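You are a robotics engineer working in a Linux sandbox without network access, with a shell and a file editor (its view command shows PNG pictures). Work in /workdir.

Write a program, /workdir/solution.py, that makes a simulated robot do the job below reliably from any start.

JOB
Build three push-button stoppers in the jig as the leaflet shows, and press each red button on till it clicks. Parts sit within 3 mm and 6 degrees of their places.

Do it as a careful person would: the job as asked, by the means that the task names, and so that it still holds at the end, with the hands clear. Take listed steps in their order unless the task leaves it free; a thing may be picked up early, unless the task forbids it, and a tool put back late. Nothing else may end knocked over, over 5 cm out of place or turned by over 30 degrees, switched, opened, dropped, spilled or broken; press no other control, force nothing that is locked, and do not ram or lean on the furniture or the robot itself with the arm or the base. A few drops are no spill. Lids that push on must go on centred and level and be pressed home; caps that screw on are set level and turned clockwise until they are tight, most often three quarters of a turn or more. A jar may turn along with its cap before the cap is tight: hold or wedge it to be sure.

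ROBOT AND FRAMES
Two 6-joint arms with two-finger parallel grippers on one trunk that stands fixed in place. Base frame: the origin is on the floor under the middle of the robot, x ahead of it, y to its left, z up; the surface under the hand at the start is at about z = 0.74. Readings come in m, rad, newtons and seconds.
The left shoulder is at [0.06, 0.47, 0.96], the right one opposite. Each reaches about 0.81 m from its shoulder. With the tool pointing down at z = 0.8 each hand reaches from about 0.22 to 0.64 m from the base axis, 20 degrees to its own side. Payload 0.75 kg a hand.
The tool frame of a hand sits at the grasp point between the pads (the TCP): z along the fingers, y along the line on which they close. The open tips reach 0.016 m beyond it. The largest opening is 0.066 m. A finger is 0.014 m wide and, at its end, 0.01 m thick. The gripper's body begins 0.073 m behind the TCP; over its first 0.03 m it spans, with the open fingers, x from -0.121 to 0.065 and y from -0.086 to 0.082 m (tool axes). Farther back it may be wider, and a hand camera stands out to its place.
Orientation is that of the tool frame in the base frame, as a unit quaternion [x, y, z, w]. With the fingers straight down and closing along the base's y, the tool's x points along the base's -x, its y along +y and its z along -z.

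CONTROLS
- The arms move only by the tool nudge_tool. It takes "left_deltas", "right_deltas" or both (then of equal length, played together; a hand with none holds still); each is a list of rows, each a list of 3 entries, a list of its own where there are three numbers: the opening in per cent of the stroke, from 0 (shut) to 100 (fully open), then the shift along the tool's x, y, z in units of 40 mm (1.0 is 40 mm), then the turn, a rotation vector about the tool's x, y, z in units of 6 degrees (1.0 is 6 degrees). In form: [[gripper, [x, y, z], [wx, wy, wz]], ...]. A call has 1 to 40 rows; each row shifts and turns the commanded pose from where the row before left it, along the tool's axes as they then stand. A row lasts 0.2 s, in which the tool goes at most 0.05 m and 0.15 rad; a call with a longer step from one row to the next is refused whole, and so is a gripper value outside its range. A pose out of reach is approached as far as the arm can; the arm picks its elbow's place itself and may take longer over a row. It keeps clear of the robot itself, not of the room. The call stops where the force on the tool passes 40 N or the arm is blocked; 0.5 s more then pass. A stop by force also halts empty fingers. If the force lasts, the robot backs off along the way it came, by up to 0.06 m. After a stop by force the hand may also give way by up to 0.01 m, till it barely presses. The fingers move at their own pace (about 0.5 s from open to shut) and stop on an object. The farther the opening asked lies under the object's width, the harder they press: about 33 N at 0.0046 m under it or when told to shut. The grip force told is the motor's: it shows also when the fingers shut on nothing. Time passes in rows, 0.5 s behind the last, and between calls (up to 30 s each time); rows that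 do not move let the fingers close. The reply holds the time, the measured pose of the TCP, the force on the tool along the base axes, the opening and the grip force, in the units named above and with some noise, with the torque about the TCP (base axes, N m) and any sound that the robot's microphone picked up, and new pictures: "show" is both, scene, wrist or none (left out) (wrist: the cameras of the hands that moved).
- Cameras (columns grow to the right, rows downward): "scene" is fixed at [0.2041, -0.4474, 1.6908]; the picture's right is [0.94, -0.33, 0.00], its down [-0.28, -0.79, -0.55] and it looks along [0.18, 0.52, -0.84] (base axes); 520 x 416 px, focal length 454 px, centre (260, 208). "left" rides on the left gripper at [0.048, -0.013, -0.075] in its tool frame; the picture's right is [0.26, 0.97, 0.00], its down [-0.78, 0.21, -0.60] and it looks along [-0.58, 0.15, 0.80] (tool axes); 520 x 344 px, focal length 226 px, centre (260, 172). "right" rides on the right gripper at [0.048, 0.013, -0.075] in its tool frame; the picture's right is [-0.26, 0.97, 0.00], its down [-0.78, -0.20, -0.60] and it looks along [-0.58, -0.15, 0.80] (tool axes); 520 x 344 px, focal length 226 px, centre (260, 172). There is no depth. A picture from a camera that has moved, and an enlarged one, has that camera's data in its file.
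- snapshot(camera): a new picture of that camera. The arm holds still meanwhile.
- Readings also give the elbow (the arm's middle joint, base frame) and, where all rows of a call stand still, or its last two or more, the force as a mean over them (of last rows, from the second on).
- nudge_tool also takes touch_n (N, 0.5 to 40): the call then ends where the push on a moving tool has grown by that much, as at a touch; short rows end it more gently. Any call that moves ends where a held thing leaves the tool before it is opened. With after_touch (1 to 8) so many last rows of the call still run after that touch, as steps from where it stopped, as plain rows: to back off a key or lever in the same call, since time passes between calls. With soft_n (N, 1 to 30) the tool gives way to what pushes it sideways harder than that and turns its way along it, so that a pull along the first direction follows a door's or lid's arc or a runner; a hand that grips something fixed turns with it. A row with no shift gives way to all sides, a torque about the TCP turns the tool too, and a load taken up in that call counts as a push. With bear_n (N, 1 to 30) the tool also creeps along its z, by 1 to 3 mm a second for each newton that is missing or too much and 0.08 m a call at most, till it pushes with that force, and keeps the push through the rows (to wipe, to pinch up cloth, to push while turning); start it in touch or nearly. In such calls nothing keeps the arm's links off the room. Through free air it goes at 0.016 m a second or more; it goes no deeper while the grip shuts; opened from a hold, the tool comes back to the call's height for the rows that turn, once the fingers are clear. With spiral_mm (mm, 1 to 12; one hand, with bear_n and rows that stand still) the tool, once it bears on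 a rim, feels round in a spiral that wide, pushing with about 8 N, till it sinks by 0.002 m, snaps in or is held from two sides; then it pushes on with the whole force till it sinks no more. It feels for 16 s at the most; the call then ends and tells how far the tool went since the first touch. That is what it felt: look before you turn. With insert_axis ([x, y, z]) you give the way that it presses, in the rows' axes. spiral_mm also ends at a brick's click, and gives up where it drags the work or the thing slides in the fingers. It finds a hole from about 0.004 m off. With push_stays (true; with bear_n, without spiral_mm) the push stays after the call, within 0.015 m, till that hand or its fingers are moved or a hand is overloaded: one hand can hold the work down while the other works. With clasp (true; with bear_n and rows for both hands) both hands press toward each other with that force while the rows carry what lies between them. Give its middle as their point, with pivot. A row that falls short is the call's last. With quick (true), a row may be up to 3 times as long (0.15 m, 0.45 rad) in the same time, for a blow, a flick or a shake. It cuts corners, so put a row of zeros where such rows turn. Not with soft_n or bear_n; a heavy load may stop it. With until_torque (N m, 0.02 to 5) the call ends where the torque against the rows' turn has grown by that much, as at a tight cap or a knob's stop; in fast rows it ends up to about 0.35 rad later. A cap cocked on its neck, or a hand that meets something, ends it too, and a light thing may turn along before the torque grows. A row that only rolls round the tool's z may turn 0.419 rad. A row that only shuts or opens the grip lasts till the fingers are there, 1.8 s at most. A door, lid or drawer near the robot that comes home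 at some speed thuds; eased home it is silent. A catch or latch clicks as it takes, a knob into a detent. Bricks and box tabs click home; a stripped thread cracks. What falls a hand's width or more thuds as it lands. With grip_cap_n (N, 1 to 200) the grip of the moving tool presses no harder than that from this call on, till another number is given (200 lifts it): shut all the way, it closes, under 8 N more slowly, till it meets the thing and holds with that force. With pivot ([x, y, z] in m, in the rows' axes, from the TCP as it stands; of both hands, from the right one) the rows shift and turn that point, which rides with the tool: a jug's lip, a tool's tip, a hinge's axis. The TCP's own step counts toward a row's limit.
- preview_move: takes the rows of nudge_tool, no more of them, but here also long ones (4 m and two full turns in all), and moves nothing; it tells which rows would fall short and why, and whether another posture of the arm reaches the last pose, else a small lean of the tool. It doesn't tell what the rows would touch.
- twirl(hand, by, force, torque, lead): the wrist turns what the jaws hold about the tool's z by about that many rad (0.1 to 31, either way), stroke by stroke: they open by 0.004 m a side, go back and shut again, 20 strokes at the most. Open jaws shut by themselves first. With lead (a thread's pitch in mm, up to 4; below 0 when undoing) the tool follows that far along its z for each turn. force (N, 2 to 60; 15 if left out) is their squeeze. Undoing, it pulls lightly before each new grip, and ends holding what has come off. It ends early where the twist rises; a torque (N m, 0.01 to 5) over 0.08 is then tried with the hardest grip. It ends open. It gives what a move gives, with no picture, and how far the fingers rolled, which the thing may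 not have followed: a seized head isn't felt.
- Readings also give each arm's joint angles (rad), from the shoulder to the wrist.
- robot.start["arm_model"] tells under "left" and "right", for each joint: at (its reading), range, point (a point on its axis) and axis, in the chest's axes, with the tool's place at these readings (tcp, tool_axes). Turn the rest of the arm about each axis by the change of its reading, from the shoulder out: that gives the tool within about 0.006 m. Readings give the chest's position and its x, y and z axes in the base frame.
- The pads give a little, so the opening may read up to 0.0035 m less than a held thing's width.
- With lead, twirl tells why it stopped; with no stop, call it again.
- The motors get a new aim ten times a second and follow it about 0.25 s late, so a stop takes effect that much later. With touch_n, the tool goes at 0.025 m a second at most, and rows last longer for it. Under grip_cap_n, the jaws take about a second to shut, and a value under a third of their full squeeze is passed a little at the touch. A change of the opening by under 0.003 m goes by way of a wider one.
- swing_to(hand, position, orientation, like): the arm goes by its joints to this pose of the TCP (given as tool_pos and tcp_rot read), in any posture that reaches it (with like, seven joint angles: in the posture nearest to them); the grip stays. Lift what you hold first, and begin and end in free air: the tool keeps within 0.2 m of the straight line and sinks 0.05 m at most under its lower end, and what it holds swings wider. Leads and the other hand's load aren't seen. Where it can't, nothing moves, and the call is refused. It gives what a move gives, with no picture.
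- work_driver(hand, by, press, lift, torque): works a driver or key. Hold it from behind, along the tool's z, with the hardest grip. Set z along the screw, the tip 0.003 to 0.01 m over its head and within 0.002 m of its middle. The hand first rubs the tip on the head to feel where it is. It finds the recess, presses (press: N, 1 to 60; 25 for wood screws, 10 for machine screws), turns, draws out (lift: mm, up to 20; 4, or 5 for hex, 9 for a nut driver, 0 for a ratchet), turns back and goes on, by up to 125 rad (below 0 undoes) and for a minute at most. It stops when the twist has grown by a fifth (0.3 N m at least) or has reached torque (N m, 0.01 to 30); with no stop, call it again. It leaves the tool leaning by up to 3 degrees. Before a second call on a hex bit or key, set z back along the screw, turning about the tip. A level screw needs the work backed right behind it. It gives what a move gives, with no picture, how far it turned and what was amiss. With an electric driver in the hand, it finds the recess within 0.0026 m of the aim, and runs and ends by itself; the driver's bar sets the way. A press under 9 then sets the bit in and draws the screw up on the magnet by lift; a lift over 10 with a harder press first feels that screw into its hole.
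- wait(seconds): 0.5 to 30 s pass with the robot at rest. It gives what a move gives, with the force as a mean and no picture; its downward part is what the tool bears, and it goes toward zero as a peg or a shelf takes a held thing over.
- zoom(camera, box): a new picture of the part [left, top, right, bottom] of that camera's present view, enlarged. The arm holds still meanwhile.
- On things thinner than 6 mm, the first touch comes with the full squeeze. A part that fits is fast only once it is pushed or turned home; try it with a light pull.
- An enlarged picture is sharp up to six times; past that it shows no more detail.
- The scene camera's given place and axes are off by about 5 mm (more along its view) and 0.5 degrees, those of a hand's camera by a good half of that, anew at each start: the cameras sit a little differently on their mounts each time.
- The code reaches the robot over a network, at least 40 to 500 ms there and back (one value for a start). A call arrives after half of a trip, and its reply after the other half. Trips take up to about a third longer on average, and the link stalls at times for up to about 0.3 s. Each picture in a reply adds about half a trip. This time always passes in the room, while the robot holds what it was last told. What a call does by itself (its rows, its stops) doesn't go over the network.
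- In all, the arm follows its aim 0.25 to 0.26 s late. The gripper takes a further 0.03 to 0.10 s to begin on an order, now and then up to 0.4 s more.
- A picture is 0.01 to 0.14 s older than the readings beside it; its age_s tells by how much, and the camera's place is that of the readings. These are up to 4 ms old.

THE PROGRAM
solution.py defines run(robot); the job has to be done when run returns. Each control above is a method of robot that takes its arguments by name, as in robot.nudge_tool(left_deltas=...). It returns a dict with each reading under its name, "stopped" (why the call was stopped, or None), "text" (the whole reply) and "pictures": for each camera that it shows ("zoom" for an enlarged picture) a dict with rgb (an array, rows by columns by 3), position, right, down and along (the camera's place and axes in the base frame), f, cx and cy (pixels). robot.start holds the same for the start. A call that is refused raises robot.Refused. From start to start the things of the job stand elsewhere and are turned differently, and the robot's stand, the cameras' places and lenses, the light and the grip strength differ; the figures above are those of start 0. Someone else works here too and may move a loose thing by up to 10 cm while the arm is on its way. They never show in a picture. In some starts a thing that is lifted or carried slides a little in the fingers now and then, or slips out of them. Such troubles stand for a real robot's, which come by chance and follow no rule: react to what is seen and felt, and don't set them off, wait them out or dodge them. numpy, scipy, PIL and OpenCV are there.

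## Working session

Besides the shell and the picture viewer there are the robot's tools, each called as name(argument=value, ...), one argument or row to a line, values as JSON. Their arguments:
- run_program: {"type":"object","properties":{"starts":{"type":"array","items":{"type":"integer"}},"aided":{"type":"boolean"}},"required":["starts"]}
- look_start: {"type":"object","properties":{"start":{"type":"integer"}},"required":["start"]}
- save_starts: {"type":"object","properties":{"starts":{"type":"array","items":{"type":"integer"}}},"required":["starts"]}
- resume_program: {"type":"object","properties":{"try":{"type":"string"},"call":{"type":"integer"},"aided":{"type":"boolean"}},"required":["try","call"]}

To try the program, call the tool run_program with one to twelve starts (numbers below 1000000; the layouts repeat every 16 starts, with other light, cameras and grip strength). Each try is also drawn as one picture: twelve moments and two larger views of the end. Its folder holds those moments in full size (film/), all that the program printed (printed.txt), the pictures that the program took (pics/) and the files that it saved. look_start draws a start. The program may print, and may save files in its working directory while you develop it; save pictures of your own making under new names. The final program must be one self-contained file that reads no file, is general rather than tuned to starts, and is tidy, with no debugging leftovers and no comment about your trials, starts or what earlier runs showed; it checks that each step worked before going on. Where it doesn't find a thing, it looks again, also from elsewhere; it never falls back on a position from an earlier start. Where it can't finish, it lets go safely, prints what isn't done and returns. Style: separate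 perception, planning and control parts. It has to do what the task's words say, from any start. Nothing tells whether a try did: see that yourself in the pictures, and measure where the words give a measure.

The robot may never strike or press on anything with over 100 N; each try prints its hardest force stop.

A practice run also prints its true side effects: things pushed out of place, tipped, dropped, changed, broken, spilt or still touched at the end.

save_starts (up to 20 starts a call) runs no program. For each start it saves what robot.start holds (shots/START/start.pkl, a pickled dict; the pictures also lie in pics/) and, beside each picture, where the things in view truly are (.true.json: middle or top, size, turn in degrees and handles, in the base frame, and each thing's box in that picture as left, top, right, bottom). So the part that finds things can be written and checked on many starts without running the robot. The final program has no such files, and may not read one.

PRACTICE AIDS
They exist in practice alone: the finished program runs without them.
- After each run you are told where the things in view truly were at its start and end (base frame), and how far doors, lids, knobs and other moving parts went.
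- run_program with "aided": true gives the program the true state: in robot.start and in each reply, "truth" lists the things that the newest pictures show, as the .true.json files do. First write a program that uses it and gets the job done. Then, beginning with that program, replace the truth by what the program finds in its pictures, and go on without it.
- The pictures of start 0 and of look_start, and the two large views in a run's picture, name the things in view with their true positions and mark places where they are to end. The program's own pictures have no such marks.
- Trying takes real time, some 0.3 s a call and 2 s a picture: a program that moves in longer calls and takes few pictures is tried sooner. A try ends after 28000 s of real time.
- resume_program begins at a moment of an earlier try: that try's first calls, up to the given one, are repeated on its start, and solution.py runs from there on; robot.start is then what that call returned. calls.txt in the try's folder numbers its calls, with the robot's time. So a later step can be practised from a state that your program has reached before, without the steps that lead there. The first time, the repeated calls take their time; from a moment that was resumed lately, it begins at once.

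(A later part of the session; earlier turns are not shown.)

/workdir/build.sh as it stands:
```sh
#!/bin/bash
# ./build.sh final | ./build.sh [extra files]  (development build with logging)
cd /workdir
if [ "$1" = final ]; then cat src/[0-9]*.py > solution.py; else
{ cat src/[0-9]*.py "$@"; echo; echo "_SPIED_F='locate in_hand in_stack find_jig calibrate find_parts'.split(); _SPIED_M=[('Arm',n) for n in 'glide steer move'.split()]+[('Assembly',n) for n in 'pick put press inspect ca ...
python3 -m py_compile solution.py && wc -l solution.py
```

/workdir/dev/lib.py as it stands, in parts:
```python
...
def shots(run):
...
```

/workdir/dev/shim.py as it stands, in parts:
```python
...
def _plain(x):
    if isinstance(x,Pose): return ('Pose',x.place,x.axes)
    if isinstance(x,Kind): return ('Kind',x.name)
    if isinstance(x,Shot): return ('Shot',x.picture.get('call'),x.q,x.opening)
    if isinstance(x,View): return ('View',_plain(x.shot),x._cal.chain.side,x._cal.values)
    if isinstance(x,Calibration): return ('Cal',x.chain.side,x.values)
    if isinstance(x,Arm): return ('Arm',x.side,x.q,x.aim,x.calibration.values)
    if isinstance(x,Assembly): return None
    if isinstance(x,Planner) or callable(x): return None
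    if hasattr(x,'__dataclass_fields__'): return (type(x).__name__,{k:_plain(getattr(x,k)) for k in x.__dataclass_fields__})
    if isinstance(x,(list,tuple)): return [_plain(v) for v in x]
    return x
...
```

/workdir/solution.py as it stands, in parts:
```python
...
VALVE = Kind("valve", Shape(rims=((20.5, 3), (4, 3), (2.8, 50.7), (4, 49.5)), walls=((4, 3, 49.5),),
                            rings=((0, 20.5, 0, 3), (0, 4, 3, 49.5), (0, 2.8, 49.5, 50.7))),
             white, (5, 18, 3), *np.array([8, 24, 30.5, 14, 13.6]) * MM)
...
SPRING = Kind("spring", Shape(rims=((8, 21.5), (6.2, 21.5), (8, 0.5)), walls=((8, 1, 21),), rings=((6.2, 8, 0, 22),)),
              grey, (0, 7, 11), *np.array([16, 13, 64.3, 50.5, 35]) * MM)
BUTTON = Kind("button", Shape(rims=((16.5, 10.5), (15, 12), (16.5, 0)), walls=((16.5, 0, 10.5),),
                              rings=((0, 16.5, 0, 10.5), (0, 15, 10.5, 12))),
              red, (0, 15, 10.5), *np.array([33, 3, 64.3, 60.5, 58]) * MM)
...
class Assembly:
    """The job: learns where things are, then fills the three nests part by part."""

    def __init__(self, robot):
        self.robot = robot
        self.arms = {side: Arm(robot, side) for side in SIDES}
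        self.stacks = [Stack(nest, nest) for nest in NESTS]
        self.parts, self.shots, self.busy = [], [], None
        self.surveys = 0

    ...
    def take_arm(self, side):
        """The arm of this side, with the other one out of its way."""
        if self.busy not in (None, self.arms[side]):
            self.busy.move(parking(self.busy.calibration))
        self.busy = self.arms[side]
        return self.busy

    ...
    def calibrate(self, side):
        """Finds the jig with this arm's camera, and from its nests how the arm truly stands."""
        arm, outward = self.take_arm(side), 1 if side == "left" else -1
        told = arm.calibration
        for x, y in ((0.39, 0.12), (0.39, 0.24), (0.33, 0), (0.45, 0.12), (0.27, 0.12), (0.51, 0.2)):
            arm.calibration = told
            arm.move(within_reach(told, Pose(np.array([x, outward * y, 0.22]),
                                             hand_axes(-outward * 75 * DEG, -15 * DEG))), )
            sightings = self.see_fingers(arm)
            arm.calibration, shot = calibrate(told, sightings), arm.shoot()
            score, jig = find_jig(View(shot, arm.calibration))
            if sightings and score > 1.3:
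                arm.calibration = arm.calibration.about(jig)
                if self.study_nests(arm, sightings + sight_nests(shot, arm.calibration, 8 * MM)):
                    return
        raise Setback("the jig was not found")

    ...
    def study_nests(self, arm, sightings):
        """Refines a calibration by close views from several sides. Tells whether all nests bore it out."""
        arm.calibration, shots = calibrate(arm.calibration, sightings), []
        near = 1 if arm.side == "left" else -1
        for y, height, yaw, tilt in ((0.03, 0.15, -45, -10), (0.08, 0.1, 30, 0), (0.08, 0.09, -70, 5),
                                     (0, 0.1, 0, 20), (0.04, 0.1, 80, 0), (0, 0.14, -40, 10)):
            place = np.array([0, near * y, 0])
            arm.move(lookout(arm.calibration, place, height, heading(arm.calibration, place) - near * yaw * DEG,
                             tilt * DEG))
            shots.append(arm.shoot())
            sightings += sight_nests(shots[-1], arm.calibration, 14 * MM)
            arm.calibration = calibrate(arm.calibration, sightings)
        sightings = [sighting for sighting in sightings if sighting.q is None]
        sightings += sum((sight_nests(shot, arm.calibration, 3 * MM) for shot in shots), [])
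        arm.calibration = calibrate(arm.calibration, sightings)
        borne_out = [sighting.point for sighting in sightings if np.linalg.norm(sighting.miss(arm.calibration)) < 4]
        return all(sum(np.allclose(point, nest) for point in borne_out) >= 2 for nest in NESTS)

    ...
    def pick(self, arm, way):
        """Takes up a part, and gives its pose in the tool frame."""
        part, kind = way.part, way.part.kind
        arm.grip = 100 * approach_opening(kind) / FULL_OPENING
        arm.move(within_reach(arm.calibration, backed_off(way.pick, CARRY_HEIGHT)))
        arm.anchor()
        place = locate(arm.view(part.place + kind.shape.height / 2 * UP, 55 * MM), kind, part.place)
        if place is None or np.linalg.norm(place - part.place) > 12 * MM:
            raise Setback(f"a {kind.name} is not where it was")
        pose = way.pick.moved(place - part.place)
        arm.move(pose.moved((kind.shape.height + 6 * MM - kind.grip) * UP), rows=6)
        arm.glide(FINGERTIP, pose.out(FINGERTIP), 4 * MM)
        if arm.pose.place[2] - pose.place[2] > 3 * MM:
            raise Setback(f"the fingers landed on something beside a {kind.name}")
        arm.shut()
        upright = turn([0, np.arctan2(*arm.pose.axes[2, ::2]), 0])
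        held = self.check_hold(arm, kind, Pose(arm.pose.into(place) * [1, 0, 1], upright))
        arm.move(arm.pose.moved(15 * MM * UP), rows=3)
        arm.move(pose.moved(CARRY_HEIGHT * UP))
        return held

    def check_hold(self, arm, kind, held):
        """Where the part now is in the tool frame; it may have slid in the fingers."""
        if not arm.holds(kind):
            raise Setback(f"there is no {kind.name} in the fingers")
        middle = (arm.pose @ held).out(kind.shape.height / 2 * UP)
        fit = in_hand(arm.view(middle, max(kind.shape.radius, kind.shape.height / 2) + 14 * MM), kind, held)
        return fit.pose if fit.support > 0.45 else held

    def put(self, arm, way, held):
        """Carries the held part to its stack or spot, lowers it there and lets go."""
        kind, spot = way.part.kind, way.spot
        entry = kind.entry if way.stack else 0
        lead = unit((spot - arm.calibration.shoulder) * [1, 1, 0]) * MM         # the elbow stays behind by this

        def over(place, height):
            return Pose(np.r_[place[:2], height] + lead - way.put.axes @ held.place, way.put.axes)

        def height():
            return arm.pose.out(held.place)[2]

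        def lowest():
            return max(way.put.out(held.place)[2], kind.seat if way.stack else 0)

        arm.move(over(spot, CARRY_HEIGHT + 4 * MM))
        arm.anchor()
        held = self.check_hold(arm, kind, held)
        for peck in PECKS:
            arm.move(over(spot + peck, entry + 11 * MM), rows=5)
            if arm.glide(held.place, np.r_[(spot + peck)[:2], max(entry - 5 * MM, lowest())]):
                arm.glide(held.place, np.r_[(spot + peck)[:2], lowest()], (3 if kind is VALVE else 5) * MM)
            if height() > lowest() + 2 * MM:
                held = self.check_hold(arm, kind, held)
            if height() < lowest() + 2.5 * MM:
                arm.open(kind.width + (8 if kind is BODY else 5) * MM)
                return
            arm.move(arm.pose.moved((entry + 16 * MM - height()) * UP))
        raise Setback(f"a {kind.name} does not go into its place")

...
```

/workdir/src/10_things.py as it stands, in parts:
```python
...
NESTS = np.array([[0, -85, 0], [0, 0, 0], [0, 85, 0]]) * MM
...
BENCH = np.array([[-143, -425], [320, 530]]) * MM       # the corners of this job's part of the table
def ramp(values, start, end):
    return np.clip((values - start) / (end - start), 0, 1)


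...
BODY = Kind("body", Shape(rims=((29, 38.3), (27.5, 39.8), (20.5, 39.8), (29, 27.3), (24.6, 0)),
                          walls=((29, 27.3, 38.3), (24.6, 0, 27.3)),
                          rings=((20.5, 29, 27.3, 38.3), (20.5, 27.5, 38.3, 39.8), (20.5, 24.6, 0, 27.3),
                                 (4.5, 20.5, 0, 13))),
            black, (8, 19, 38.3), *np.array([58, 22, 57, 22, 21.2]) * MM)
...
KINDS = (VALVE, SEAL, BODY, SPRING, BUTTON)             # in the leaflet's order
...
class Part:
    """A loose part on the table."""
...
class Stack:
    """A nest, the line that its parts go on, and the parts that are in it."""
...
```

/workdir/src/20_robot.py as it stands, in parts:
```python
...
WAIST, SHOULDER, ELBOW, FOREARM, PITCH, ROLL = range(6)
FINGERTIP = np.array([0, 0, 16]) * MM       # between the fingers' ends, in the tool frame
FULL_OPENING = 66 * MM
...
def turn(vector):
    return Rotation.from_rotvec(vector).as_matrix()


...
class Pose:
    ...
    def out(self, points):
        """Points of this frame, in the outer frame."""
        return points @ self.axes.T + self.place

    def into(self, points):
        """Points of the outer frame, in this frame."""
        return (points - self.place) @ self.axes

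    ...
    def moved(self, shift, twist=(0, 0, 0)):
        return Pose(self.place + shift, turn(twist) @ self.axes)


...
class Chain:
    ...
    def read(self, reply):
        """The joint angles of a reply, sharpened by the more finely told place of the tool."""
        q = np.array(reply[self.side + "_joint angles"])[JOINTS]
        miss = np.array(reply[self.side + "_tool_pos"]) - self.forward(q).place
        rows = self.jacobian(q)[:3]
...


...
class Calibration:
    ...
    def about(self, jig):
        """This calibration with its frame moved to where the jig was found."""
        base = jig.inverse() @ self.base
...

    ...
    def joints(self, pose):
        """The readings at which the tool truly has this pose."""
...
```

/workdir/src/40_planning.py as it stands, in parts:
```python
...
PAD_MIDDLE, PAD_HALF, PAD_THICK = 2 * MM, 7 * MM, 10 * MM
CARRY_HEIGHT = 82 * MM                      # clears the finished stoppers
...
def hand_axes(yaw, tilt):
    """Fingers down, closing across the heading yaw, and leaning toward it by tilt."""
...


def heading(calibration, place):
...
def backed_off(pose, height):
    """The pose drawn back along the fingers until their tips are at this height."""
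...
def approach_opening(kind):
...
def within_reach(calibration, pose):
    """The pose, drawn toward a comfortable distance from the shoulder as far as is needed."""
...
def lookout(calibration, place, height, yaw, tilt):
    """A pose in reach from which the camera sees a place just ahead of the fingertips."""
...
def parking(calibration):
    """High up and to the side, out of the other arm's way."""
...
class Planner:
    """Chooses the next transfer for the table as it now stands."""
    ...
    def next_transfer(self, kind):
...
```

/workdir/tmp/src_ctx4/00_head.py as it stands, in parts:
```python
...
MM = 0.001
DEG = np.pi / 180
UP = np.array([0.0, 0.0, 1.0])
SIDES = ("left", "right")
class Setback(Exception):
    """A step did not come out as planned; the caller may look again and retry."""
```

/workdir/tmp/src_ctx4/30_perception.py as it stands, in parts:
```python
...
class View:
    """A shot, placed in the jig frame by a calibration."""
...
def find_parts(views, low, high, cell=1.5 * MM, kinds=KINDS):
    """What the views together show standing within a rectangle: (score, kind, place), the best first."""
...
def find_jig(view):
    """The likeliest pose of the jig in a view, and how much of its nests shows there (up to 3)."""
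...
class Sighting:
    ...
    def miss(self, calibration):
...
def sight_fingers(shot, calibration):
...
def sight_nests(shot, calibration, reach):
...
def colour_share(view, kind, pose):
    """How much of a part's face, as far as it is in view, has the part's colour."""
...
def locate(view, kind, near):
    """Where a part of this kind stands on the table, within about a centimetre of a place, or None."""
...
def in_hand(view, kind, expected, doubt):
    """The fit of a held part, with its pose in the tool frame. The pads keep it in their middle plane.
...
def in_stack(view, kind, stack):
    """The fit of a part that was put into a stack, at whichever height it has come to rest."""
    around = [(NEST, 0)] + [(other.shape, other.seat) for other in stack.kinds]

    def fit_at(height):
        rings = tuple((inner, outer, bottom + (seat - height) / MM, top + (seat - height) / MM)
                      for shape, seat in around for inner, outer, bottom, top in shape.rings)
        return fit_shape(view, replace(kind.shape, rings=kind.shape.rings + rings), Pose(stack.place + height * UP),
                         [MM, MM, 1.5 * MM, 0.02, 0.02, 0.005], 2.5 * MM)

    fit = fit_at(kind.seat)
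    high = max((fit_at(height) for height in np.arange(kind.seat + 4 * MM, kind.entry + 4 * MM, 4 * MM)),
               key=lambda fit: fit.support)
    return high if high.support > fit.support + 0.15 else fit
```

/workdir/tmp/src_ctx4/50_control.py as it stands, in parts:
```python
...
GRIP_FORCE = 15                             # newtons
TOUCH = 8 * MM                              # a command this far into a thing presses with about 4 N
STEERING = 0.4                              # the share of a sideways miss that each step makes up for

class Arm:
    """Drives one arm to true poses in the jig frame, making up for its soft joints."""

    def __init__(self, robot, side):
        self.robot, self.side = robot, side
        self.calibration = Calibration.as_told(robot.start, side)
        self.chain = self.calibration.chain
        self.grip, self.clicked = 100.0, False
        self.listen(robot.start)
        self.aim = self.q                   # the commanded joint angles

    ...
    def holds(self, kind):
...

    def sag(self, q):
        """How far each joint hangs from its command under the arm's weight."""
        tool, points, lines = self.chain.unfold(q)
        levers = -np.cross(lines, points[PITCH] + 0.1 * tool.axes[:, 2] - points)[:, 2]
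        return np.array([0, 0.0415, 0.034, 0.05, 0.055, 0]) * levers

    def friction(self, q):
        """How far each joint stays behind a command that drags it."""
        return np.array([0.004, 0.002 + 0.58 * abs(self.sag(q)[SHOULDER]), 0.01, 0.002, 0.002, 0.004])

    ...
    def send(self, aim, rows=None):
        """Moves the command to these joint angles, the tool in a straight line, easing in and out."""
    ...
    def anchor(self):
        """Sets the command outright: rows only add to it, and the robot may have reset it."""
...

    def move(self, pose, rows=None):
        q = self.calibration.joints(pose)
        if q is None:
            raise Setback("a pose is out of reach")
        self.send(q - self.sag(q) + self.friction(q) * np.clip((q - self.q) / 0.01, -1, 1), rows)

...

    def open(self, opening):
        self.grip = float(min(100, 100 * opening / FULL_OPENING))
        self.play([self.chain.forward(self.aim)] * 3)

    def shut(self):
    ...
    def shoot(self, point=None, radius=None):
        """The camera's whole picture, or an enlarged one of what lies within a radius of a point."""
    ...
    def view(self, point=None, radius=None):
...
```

```bash
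cd /workdir && python3 - <<'E'
def sub(f,a,b,n=1):
    s=open(f).read(); assert s.count(a)>=1,(f,a); open(f,'w').write(s.replace(a,b) if n==0 else s.replace(a,b,n))
def cut(f,a,b,new):
    s=open(f).read(); i=s.index(a); j=s.index(b,i); open(f,'w').write(s[:i]+new+s[j:])
f='src/50_control.py'
cut(f,'TOUCH = 8','\n\nclass Arm','''SLACK = np.array([1, 5, 5, 10, 10, 10]) / 1000          # joints nearer than this to their goal get a lesser push
''')
sub(f,"np.array([0.004, 0.002 + 0.58 * abs(self.sag(q)[SHOULDER]), 0.01, 0.002, 0.002, 0.004])","np.array([0.005, 0.58 * abs(self.sag(q)[SHOULDER]), 0.0075, 0.002, 0.002, 0.004])")
cut(f,'    def move(self','    def open(self','''    def command(self, pose, goal):
        """The joint command that brings the tool to a pose while friction drags against its way to a goal."""
        q, way = self.calibration.joints(pose), self.calibration.joints(goal) - self.q
        return q - self.sag(q) + self.friction(q) * np.clip(way / SLACK, -1, 1)

    def move(self, pose, rows=None):
        self.send(self.command(pose, pose), rows)

    def plunge(self, pose):
        """Lines up over a pose and goes down to it in one stroke, which runs truer than small steps."""
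        self.send(self.command(pose.moved(self.above(pose) * UP), pose), rows=2)
        self.move(pose, rows=4 + int(self.above(pose) / (20 * MM)))

    def lower(self, pose, stride=16 * MM):
        """Goes on down to a pose by strides, and no farther than one stride into anything it meets."""
        drop = self.above(pose)
        for left in np.linspace(drop, 0, 1 + max(0, int(np.ceil((drop - 2 * MM) / stride))))[1:]:
            self.move(pose.moved(left * UP), rows=3)
            if self.above(pose) > left + 4 * MM:
                return

    def withdraw(self, height):
        """Draws the hand back along its fingers until their tips are at least this high."""
        if self.pose.out(FINGERTIP)[2] < height:
            self.move(backed_off(self.pose, height))

''')
sub(f,'''    def sag(self, q):''','''    def above(self, pose):
        return self.pose.place[2] - pose.place[2]

    def sag(self, q):''')
E
cat > src/60_job.py <<'E'


# Where to try next when a part lands on the edge of its hole or on the stem's tip.
PECKS = [np.zeros(3)] * 2 + [turn(angle * DEG * UP) @ [radius * MM, 0, 0]
                             for radius, angles in ((1.8, (0, 180, 90, 270)), (3.3, (30, 210, 150, 330, 90, 270)))
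                             for angle in angles]
STROKE = 26 * MM                            # shorter strokes are thrown off by the joints' friction
SETBACKS = 12                               # after so many the job is given up


class Assembly:
    """The job: learns where things are, then fills the three nests part by part."""

    def __init__(self, robot):
        self.arms = {side: Arm(robot, side) for side in SIDES}
        self.stacks = [Stack(nest, nest) for nest in NESTS]
        self.parts, self.busy, self.sweeps = [], None, 0

    # ---- getting about -----------------------------------------------------------

    def take_arm(self, side):
        """The arm of this side, with the other one out of its way."""
        if self.busy not in (None, self.arms[side]):
            self.busy.move(parking(self.busy.calibration))
        self.busy = self.arms[side]
        return self.busy

    def nearer_side(self, place):
        return min(SIDES, key=lambda side: np.linalg.norm(self.arms[side].calibration.shoulder - place))

    def come_clear(self):
        """Lets go of whatever is between the fingers, where it stands, and lifts the hand clear."""
        arm = self.busy
        if arm.grip == 0:
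            arm.open(arm.opening + 8 * MM)
        arm.withdraw(100 * MM)
        arm.open(FULL_OPENING)
        arm.anchor()

    # ---- learning where things are -----------------------------------------------

    def calibrate(self, side):
        """Finds the jig with this arm's camera, and from its nests how the arm truly stands."""
        arm, outward = self.take_arm(side), 1 if side == "left" else -1
        told = arm.calibration
        for x, y in ((0.39, 0.12), (0.39, 0.24), (0.33, 0), (0.45, 0.12), (0.27, 0.12), (0.51, 0.2)):
            arm.calibration = told
            arm.move(within_reach(told, Pose(np.array([x, outward * y, 0.22]),
                                             hand_axes(-outward * 75 * DEG, -15 * DEG))))
            fingers = replace(arm.shoot(arm.pose.out(FINGERTIP), 34 * MM), opening=FULL_OPENING)
            sightings = sight_fingers(fingers, told)
            if not sightings:
                continue
            arm.calibration, shot = calibrate(told, sightings), arm.shoot()
            score, jig = find_jig(View(shot, arm.calibration))
            if score > 1.3:
                arm.calibration = arm.calibration.about(jig)
                if self.study_nests(arm, sightings + sight_nests(shot, arm.calibration, 8 * MM)):
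                    return
        raise Setback("the jig was not found")

    def study_nests(self, arm, sightings):
        """Refines a calibration by close views from several sides. Tells whether all nests bore it out."""
        arm.calibration, shots = calibrate(arm.calibration, sightings), []
        near = 1 if arm.side == "left" else -1
        for y, height, yaw, tilt in ((0.03, 0.15, -45, -10), (0.08, 0.1, 30, 0), (0.08, 0.09, -70, 5),
                                     (0, 0.1, 0, 20), (0.04, 0.1, 80, 0), (0, 0.14, -40, 10)):
            arm.move(lookout(arm.calibration, np.array([0, near * y, 0]), height, -near * yaw * DEG, tilt * DEG))
            shots.append(arm.shoot())
            sightings += sight_nests(shots[-1], arm.calibration, 14 * MM)
            arm.calibration = calibrate(arm.calibration, sightings)
        sightings = [sighting for sighting in sightings if sighting.q is None]
        sightings += sum((sight_nests(shot, arm.calibration, 3 * MM) for shot in shots), [])
        arm.calibration = calibrate(arm.calibration, sightings)
        borne_out = [sighting.point for sighting in sightings if np.linalg.norm(sighting.miss(arm.calibration)) < 4]
        return all(sum(np.allclose(point, nest) for point in borne_out) >= 2 for nest in NESTS)

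    def sweep(self):
        """Views that cover the whole bench, each time from other directions."""
        views, swing = [], (0, 50, -50, 25, -25)[self.sweeps % 5] * DEG
        self.sweeps += 1
        places = [np.array([x, y, 0]) for row, y in enumerate(np.linspace(-0.36, 0.42, 7))
                  for x in (-0.06, 0.16)[::(-1) ** row]]
        for side in sorted(SIDES, key=lambda side: self.arms[side] is not self.busy):
            arm = self.take_arm(side)
            for place in places:
                if self.nearer_side(place) == side:
                    yaw = heading(arm.calibration, place) + swing
                    arm.move(within_reach(arm.calibration, Pose(place + 0.21 * UP, hand_axes(yaw, -18 * DEG))))
                    views.append(arm.view())
        return views

    def look_closely(self, kind, place):
        arm = self.take_arm(self.nearer_side(place))
        tilt = 24 * DEG * ramp(np.linalg.norm((arm.calibration.shoulder - place)[:2]), 0.55, 0.65)
        arm.move(lookout(arm.calibration, place, 100 * MM, 0, tilt))
        return locate(arm.view(place + kind.shape.height / 2 * UP, 55 * MM), kind, place)

    def survey(self):
        """Lists the loose parts. Doubtful ones get a close look, and missing ones another sweep."""
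        views = []
        for _ in range(2):
            views += self.sweep()
            self.parts = []
            for score, kind, place in find_parts(views, *BENCH):
                crowded = any(np.linalg.norm(part.place - place) < part.kind.shape.radius + kind.shape.radius
                              for part in self.parts)
                if self.unfound(kind) and not crowded and score > 0.2:
                    place = place if score > 0.45 else self.look_closely(kind, place)
                    if place is not None:
                        self.parts.append(Part(kind, place))
            if not any(self.unfound(kind) for kind in KINDS):
                return

    def unfound(self, kind):
        return sum(kind not in stack.kinds for stack in self.stacks) - sum(part.kind is kind for part in self.parts)

    # ---- handling one part -------------------------------------------------------

    def pick(self, arm, way):
        """Takes up a loose part, and gives its pose in the tool frame."""
        part, kind = way.part, way.part.kind
        arm.grip = 100 * approach_opening(kind) / FULL_OPENING
        arm.move(backed_off(way.pick, CARRY_HEIGHT))
        arm.anchor()
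        place = locate(arm.view(part.place + kind.shape.height / 2 * UP, 55 * MM), kind, part.place)
        if place is None:
            raise Setback(f"a {kind.name} is not where it was")
        pose = way.pick.moved(place - part.place)
        held = self.grasp(arm, kind, pose, place)
        arm.move(pose.moved(CARRY_HEIGHT * UP), rows=7)
        return held

    def grasp(self, arm, kind, pose, foot):
        """Comes down around a part that stands at foot, grips it, and gives its pose in the tool frame."""
        arm.move(pose.moved(max(kind.shape.height + 6 * MM - kind.grip, STROKE) * UP))
        arm.plunge(pose)
        if arm.above(pose) > 4 * MM:
            raise Setback(f"the fingers landed on something beside a {kind.name}")
        arm.shut()
        upright = turn([0, np.arctan2(*arm.pose.axes[2, ::2]), 0])
        return self.check_hold(arm, kind, Pose(arm.pose.into(foot) * [1, 0, 1], upright), (MM, 0.7 * MM))

    def check_hold(self, arm, kind, held, doubt=(0.5 * MM, 2 * MM)):
        """Where the part now is in the tool frame; it may have slid in the fingers."""
        if not arm.holds(kind):
            raise Setback(f"there is no {kind.name} in the fingers")
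        middle = (arm.pose @ held).out(kind.shape.height / 2 * UP)
        fit = in_hand(arm.view(middle, max(kind.shape.radius, kind.shape.height / 2) + 14 * MM), kind, held, doubt)
        return fit.pose if fit.support > 0.45 else held

    def put(self, arm, way, held):
        """Takes the held part to its stack or spot, lowers it there and lets go."""
        kind, entry = way.part.kind, way.part.kind.entry if way.stack else 0

        def over(place, height):
            return Pose(np.r_[place[:2], height] - way.put.axes @ held.place, way.put.axes)

        def lowest():
            """The part goes no lower than its release, nor the fingers lower than was planned."""
            return max(way.put.out(held.place)[2], way.spot[2])

        def entered():
            height = arm.pose.out(held.place)[2]
            return arm.clicked or height < max(entry - 5 * MM, (kind.seat if way.stack else 0) + 3.7 * MM)

        for peck in PECKS:
            if entered():
                break
            arm.move(over(way.spot + peck, CARRY_HEIGHT + 4 * MM))
            arm.anchor()
            held = self.check_hold(arm, kind, held)
            arm.plunge(over(way.spot + peck, max(entry - 12 * MM, lowest())))
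            if not entered():
                held = self.check_hold(arm, kind, held)
        if not entered():
            raise Setback(f"a {kind.name} does not go into its place")
        if not arm.clicked:
            arm.lower(over(way.spot + peck, lowest()))
        arm.open(kind.width + (8 if kind is BODY else 5) * MM)
E
grep -n "def lookout" -A4 src/40_planning.py
```

```text
73:def lookout(calibration, place, height, yaw, tilt):
74-    """A pose in reach from which the camera sees a place just ahead of the fingertips."""
75-    pose = Pose(place, hand_axes(yaw, tilt))
76-    return within_reach(calibration, backed_off(pose, height))
77-
```

```bash
cd /workdir && python3 - <<'E'
def sub(f,a,b,n=1):
    s=open(f).read(); assert s.count(a)>=1,(f,a); open(f,'w').write(s.replace(a,b) if n==0 else s.replace(a,b,n))
def cut(f,a,b,new):
    s=open(f).read(); i=s.index(a); j=s.index(b,i) if b else len(s); open(f,'w').write(s[:i]+new+s[j:])
sub('src/40_planning.py','''    """A pose in reach from which the camera sees a place just ahead of the fingertips."""
    pose = Pose(place, hand_axes(yaw, tilt))''','''    """A pose in reach from which the camera sees a place ahead of the fingertips; yaw is from its heading."""
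    pose = Pose(place, hand_axes(heading(calibration, place) + yaw, tilt))''')
f='src/60_job.py'
cut(f,'\n\n# Where to try next','class Assembly','\n\n')
sub(f,'class Assembly','SETBACKS = 12                               # after so many the job is given up\n\n\nclass Assembly')
cut(f,'    def come_clear','    # ---- learning','')
cut(f,'    # ---- handling one part',None,'''    # ---- the job -----------------------------------------------------------------

    def advance(self, kind):
        """Takes one part of this kind to its stack, or to where the other arm can reach it."""
        calibrations = {side: arm.calibration for side, arm in self.arms.items()}
        way = Planner(calibrations, self.parts, self.stacks).next_transfer(kind)
        confirmed = Handling(self.take_arm(way.side), way).carry_out()
        if not way.stack:
            way.part.place = way.spot
            return
        self.parts.remove(way.part)
        way.stack.kinds.append(kind)
        if not confirmed:
            self.doubts.append(f"a {kind.name} is in its nest, but was not found to be home")

    def build(self):
        for arm in self.arms.values():
            arm.anchor()
            arm.move(parking(arm.calibration))
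        for side in SIDES:
            self.calibrate(side)
        setbacks, surveyed = 0, False
        for kind in KINDS:
            while not all(kind in stack.kinds for stack in self.stacks):
                try:
                    if not surveyed:
                        self.survey()
                        surveyed = True
                    self.advance(kind)
                except Setback as setback:
                    setbacks, surveyed = setbacks + 1, False
                    if setbacks > SETBACKS:
                        raise
                    print(f"Looking again, as {setback}.")
                    self.busy.come_clear()

    def retire(self):
        """Leaves the hands empty and clear of the work."""
        if self.busy:
            self.busy.come_clear()
            self.busy.move(parking(self.busy.calibration))

    def undone(self):
        missing = [(kind.name, sum(kind not in stack.kinds for stack in self.stacks)) for kind in KINDS]
        return [f"{count} of the 3 stoppers have no {name}" for name, count in missing if count] + self.doubts


def run(robot):
    assembly = Assembly(robot)
    for stage in (assembly.build, assembly.retire):
        try:
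            stage()
        except Setback as setback:
            print(f"Stopped, as {setback}.")
    undone = assembly.undone()
    print("Not done: " + "; ".join(undone) + "." if undone else "All three stoppers are built and clicked.")
''')
sub(f,"self.parts, self.busy, self.sweeps = [], None, 0","self.parts, self.doubts, self.busy, self.sweeps = [], [], None, 0")
sub('src/50_control.py','''    def open(self''','''    def come_clear(self):
        """Lets go of whatever is between the fingers, where it stands, and lifts the hand clear."""
        if self.grip == 0:
            self.open(self.opening + 8 * MM)
        self.withdraw(CARRY_HEIGHT)
        self.open(FULL_OPENING)
        self.anchor()

    def open(self''')
sub('src/30_perception.py','''    """The fit of a part that was put into a stack, at whichever height it has come to rest."""''','''    """The pose of a part that was put into a stack, at whichever height it has come to rest, or None."""''')
sub('src/30_perception.py','''    return high if high.support > fit.support + 0.15 else fit
''','''    fit = high if high.support > fit.support + 0.15 else fit
    return fit.pose if min(fit.support, colour_share(view, kind, fit.pose)) > 0.47 else None


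def seated(kind, pose, stack):
    """Whether a part lies where it belongs. A spring's height cannot be told, as its coils look alike."""
    offset = pose.place - stack.place
    return np.hypot(*offset[:2]) < 3.5 * MM and (kind is SPRING or offset[2] < kind.seat + 4 * MM)
''')
E
cat > src/55_handling.py <<'E'


STROKE = 26 * MM                            # shorter strokes are thrown off by the joints' friction

# Where to try next when a part lands on the edge of its hole or on the stem's tip.
PECKS = [np.zeros(3)] * 2 + [turn(angle * DEG * UP) @ [radius * MM, 0, 0]
                             for radius, angles in ((1.8, (0, 180, 90, 270)), (3.3, (30, 210, 150, 330, 90, 270)))
                             for angle in angles]


class Handling:
    """Carries out one transfer, and checks each of its steps."""

    def __init__(self, arm, way):
        self.arm, self.way, self.kind = arm, way, way.part.kind
        self.held = None                    # the part's pose in the tool frame

    def carry_out(self):
        """Tells whether the part was found to be home. If it has not arrived at all, that is a setback."""
        self.arm.clicked = False
        self.pick()
        try:
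            self.put()
        except Setback:
            if self.arm.holds(self.kind):
                self.put_back()
                raise
            if not self.way.stack:
                raise
        self.arm.withdraw(CARRY_HEIGHT)
        return not self.way.stack or self.settle()

    # ---- taking up ---------------------------------------------------------------

    def pick(self):
        arm, kind, part = self.arm, self.kind, self.way.part
        arm.grip = percent(approach_opening(kind))
        arm.move(backed_off(self.way.pick, CARRY_HEIGHT))
        arm.anchor()
        place = locate(arm.view(part.place + kind.shape.height / 2 * UP, 55 * MM), kind, part.place)
        if place is None:
            raise Setback(f"a {kind.name} is not where it was")
        pose = self.way.pick.moved(place - part.place)
        self.grasp(pose, place)
        arm.move(pose.moved(CARRY_HEIGHT * UP), rows=7)

    def grasp(self, pose, foot):
        """Comes down to a pose around the part, which stands at foot, and grips it."""
        arm, kind = self.arm, self.kind
        arm.grip = percent(approach_opening(kind))
        arm.move(pose.moved(max(kind.shape.height + 6 * MM - kind.grip, STROKE) * UP))
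        arm.plunge(pose)
        if arm.above(pose) > 4 * MM:
            raise Setback(f"the fingers landed on something beside a {kind.name}")
        arm.shut()
        self.held = Pose(arm.pose.into(foot) * [1, 0, 1], turn([0, np.arctan2(*arm.pose.axes[2, ::2]), 0]))
        self.check_hold((MM, 0.7 * MM))

    def check_hold(self, doubt=(0.5 * MM, 2 * MM)):
        """Makes sure that the part is in the fingers, and sees where: it may have slid."""
        arm, shape = self.arm, self.kind.shape
        if not arm.holds(self.kind):
            raise Setback(f"there is no {self.kind.name} in the fingers")
        view = arm.view((arm.pose @ self.held).out(shape.height / 2 * UP),
                        max(shape.radius, shape.height / 2) + 14 * MM)
        fit = in_hand(view, self.kind, self.held, doubt)
        if fit.support > 0.45:
            self.held = fit.pose

    # ---- setting down ------------------------------------------------------------

    def over(self, place, height):
        """The pose of the hand that has the part's foot over a place at this height."""
        axes = self.way.put.axes
        return Pose(np.r_[place[:2], height] - axes @ self.held.place, axes)

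    def lowest(self):
        """The height for letting go: neither the part nor the fingers go lower than was planned."""
        return max(self.way.spot[2], self.way.put.out(self.held.place)[2])

    def entered(self):
        """Whether the part is past the point where it could have missed its place."""
        mark = max(self.kind.entry - 5 * MM, self.kind.seat + 3.7 * MM) if self.way.stack else 3.7 * MM
        return self.arm.clicked or self.arm.pose.out(self.held.place)[2] < mark

    def enter(self):
        """Brings the part down until it goes in, trying around its place. Tells where it went in."""
        depth = self.kind.entry - 12 * MM if self.way.stack else 0
        for place in self.way.spot + PECKS:
            self.arm.move(self.over(place, CARRY_HEIGHT + 4 * MM))
            self.arm.anchor()
            self.check_hold()
            self.arm.plunge(self.over(place, max(depth, self.lowest())))
            if not self.entered():
                self.check_hold()
            if self.entered():
                return place
        raise Setback(f"a {self.kind.name} does not go into its place")

    def put(self):
        place = self.way.spot if self.entered() else self.enter()
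        if not self.arm.clicked:
            self.arm.lower(self.over(place, self.lowest()))
        self.arm.open(self.kind.width + (8 if self.kind is BODY else 5) * MM)

    def put_back(self):
        """Sets the part down where it came from."""
        self.arm.move(self.over(self.arm.pose.out(self.held.place), CARRY_HEIGHT + 4 * MM))
        self.way = replace(self.way, put=self.way.pick, spot=self.way.part.place, stack=None)
        self.put()

    # ---- seeing it home ----------------------------------------------------------

    def settle(self):
        """Presses a button on, or takes hold of a part anew, until it is home. Tells whether it is."""
        kind, stack = self.kind, self.way.stack
        for tries_left in (2, 1, 0):
            pose = self.inspect()
            if kind is BUTTON and not self.arm.clicked:
                self.press()
                pose = self.inspect()
            if kind is VALVE:
                stack.place = (stack.nest + pose.out(VALVE.shape.height * UP) * [1, 1, 0]) / 2
            if self.arm.clicked if kind is BUTTON else seated(kind, pose, stack):
                return True
            if tries_left:
                self.grasp(self.way.put.moved(pose.place - self.way.spot), pose.place)
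                self.put()
                self.arm.withdraw(CARRY_HEIGHT)
        return False

    def inspect(self):
        """The pose of the part in its stack, seen from a second side if need be."""
        arm, stack = self.arm, self.way.stack
        arm.grip = percent(FULL_OPENING)
        for pose in (within_reach(arm.calibration, backed_off(self.way.put, 115 * MM)),
                     lookout(arm.calibration, stack.nest + 30 * MM * UP, 125 * MM, 60 * DEG, 0)):
            arm.move(pose)
            arm.anchor()
            found = in_stack(arm.view(stack.nest + 40 * MM * UP, 45 * MM), self.kind, stack)
            if found:
                return found
        raise Setback(f"no {self.kind.name} has arrived in the nest")

    def press(self):
        """Presses the button with the shut fingers' lowest corner, harder each time, until it clicks."""
        arm, axes = self.arm, self.way.put.axes
        corner = FINGERTIP + [PAD_MIDDLE + PAD_HALF * np.clip(-axes[2, 0] / 0.1, -1, 1), 0, 0]
        top = Pose(self.way.stack.place + (BUTTON.seat + BUTTON.shape.height) * UP - axes @ corner, axes)
        arm.shut()
        arm.move(top.moved(STROKE * UP))
        for depth in np.array([5, 11, 19, 28]) * MM:
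            if not arm.clicked:
                arm.move(top.moved(-depth * UP), rows=4)
        arm.move(top.moved(STROKE * UP))
E
python3 - <<'E'
def sub(f,a,b,n=1):
    s=open(f).read(); assert s.count(a)>=1,(f,a); open(f,'w').write(s.replace(a,b) if n==0 else s.replace(a,b,n))
f='/workdir/src/50_control.py'
sub(f,"\n\nclass Arm",'''

def percent(opening):
    return float(min(100, 100 * opening / FULL_OPENING))


class Arm''')
sub(f,"self.grip = float(min(100, 100 * opening / FULL_OPENING))","self.grip = percent(opening)")
sub('/workdir/build.sh',"""[('Arm',n) for n in 'glide steer move'.split()]+[('Assembly',n) for n in 'pick put press inspect carry_out survey recover study_nests'.split()]""","""[('Arm',n) for n in 'plunge lower move come_clear'.split()]+[('Assembly',n) for n in 'advance survey look_closely study_nests'.split()]+[('Handling',n) for n in 'carry_out pick grasp enter put put_back settle inspect press'.split()]""")
sub('/workdir/dev/shim.py',"    if isinstance(x,Assembly): return None\n","    if isinstance(x,Assembly): return None\n    if isinstance(x,Handling): return ['H',_plain(x.way),_plain(x.held)]\n")
E
./build.sh final; sed -n '/^# Control/,/^class Arm/p' solution.py; grep -n "SETBACKS =" -B5 solution.py
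```

```text
1368 solution.py
# Control
# ======================================================================================

GRIP_FORCE = 15                             # newtons
SLACK = np.array([1, 5, 5, 10, 10, 10]) / 1000          # joints nearer than this to their goal get a lesser push


def percent(opening):
    return float(min(100, 100 * opening / FULL_OPENING))


class Arm:
1207-            if not arm.clicked:
1208-                arm.move(top.moved(-depth * UP), rows=4)
1209-        arm.move(top.moved(STROKE * UP))
1210-
1211-
1212:SETBACKS = 12                               # after so many the job is given up
```

```bash
cd /workdir && python3 - <<'E'
def sub(f,a,b,n=1):
    s=open(f).read(); assert s.count(a)>=1,(f,a); open(f,'w').write(s.replace(a,b) if n==0 else s.replace(a,b,n))
f='src/55_handling.py'
sub(f,'''        self.pick()
        try:
            self.put()''','''        taken = self.pick()
        try:
            self.arm.move(taken.moved(CARRY_HEIGHT * UP), rows=7)
            self.put()''')
sub(f,'''        self.grasp(pose, place)
        arm.move(pose.moved(CARRY_HEIGHT * UP), rows=7)
''','''        self.grasp(pose, place)
        return pose
''')
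sub(f,'''    def pick(self):
''','''    def pick(self):
        """Finds the part anew from close by and grips it. Gives the pose of the hand."""
''')
sub(f,'''            if tries_left:
                self.grasp(self.way.put.moved(pose.place - self.way.spot), pose.place)
                self.put()
                self.arm.withdraw(CARRY_HEIGHT)
        return False
''','''            if tries_left:
                self.reseat(pose.place)
        return False

    def reseat(self, foot):
        try:
            self.grasp(self.way.put.moved(foot - self.way.spot), foot)
            self.put()
        except Setback as setback:
            print(f"Could not set a {self.kind.name} right, as {setback}.")
        self.arm.come_clear()
''')
sub('src/30_perception.py','''    """Whether a part lies where it belongs. A spring's height cannot be told, as its coils look alike."""
    offset = pose.place - stack.place
    return np.hypot(*offset[:2]) < 3.5 * MM and (kind is SPRING or offset[2] < kind.seat + 4 * MM)''','''    """Whether a part lies where it belongs. A spring that is on the stem at all does."""
    offset = pose.place - stack.place
    return kind is SPRING or (np.hypot(*offset[:2]) < 3.5 * MM and offset[2] < kind.seat + 4 * MM)''')
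sub('build.sh',"put_back settle","put_back reseat settle")
E
./build.sh
```

```text
1432 solution.py
```

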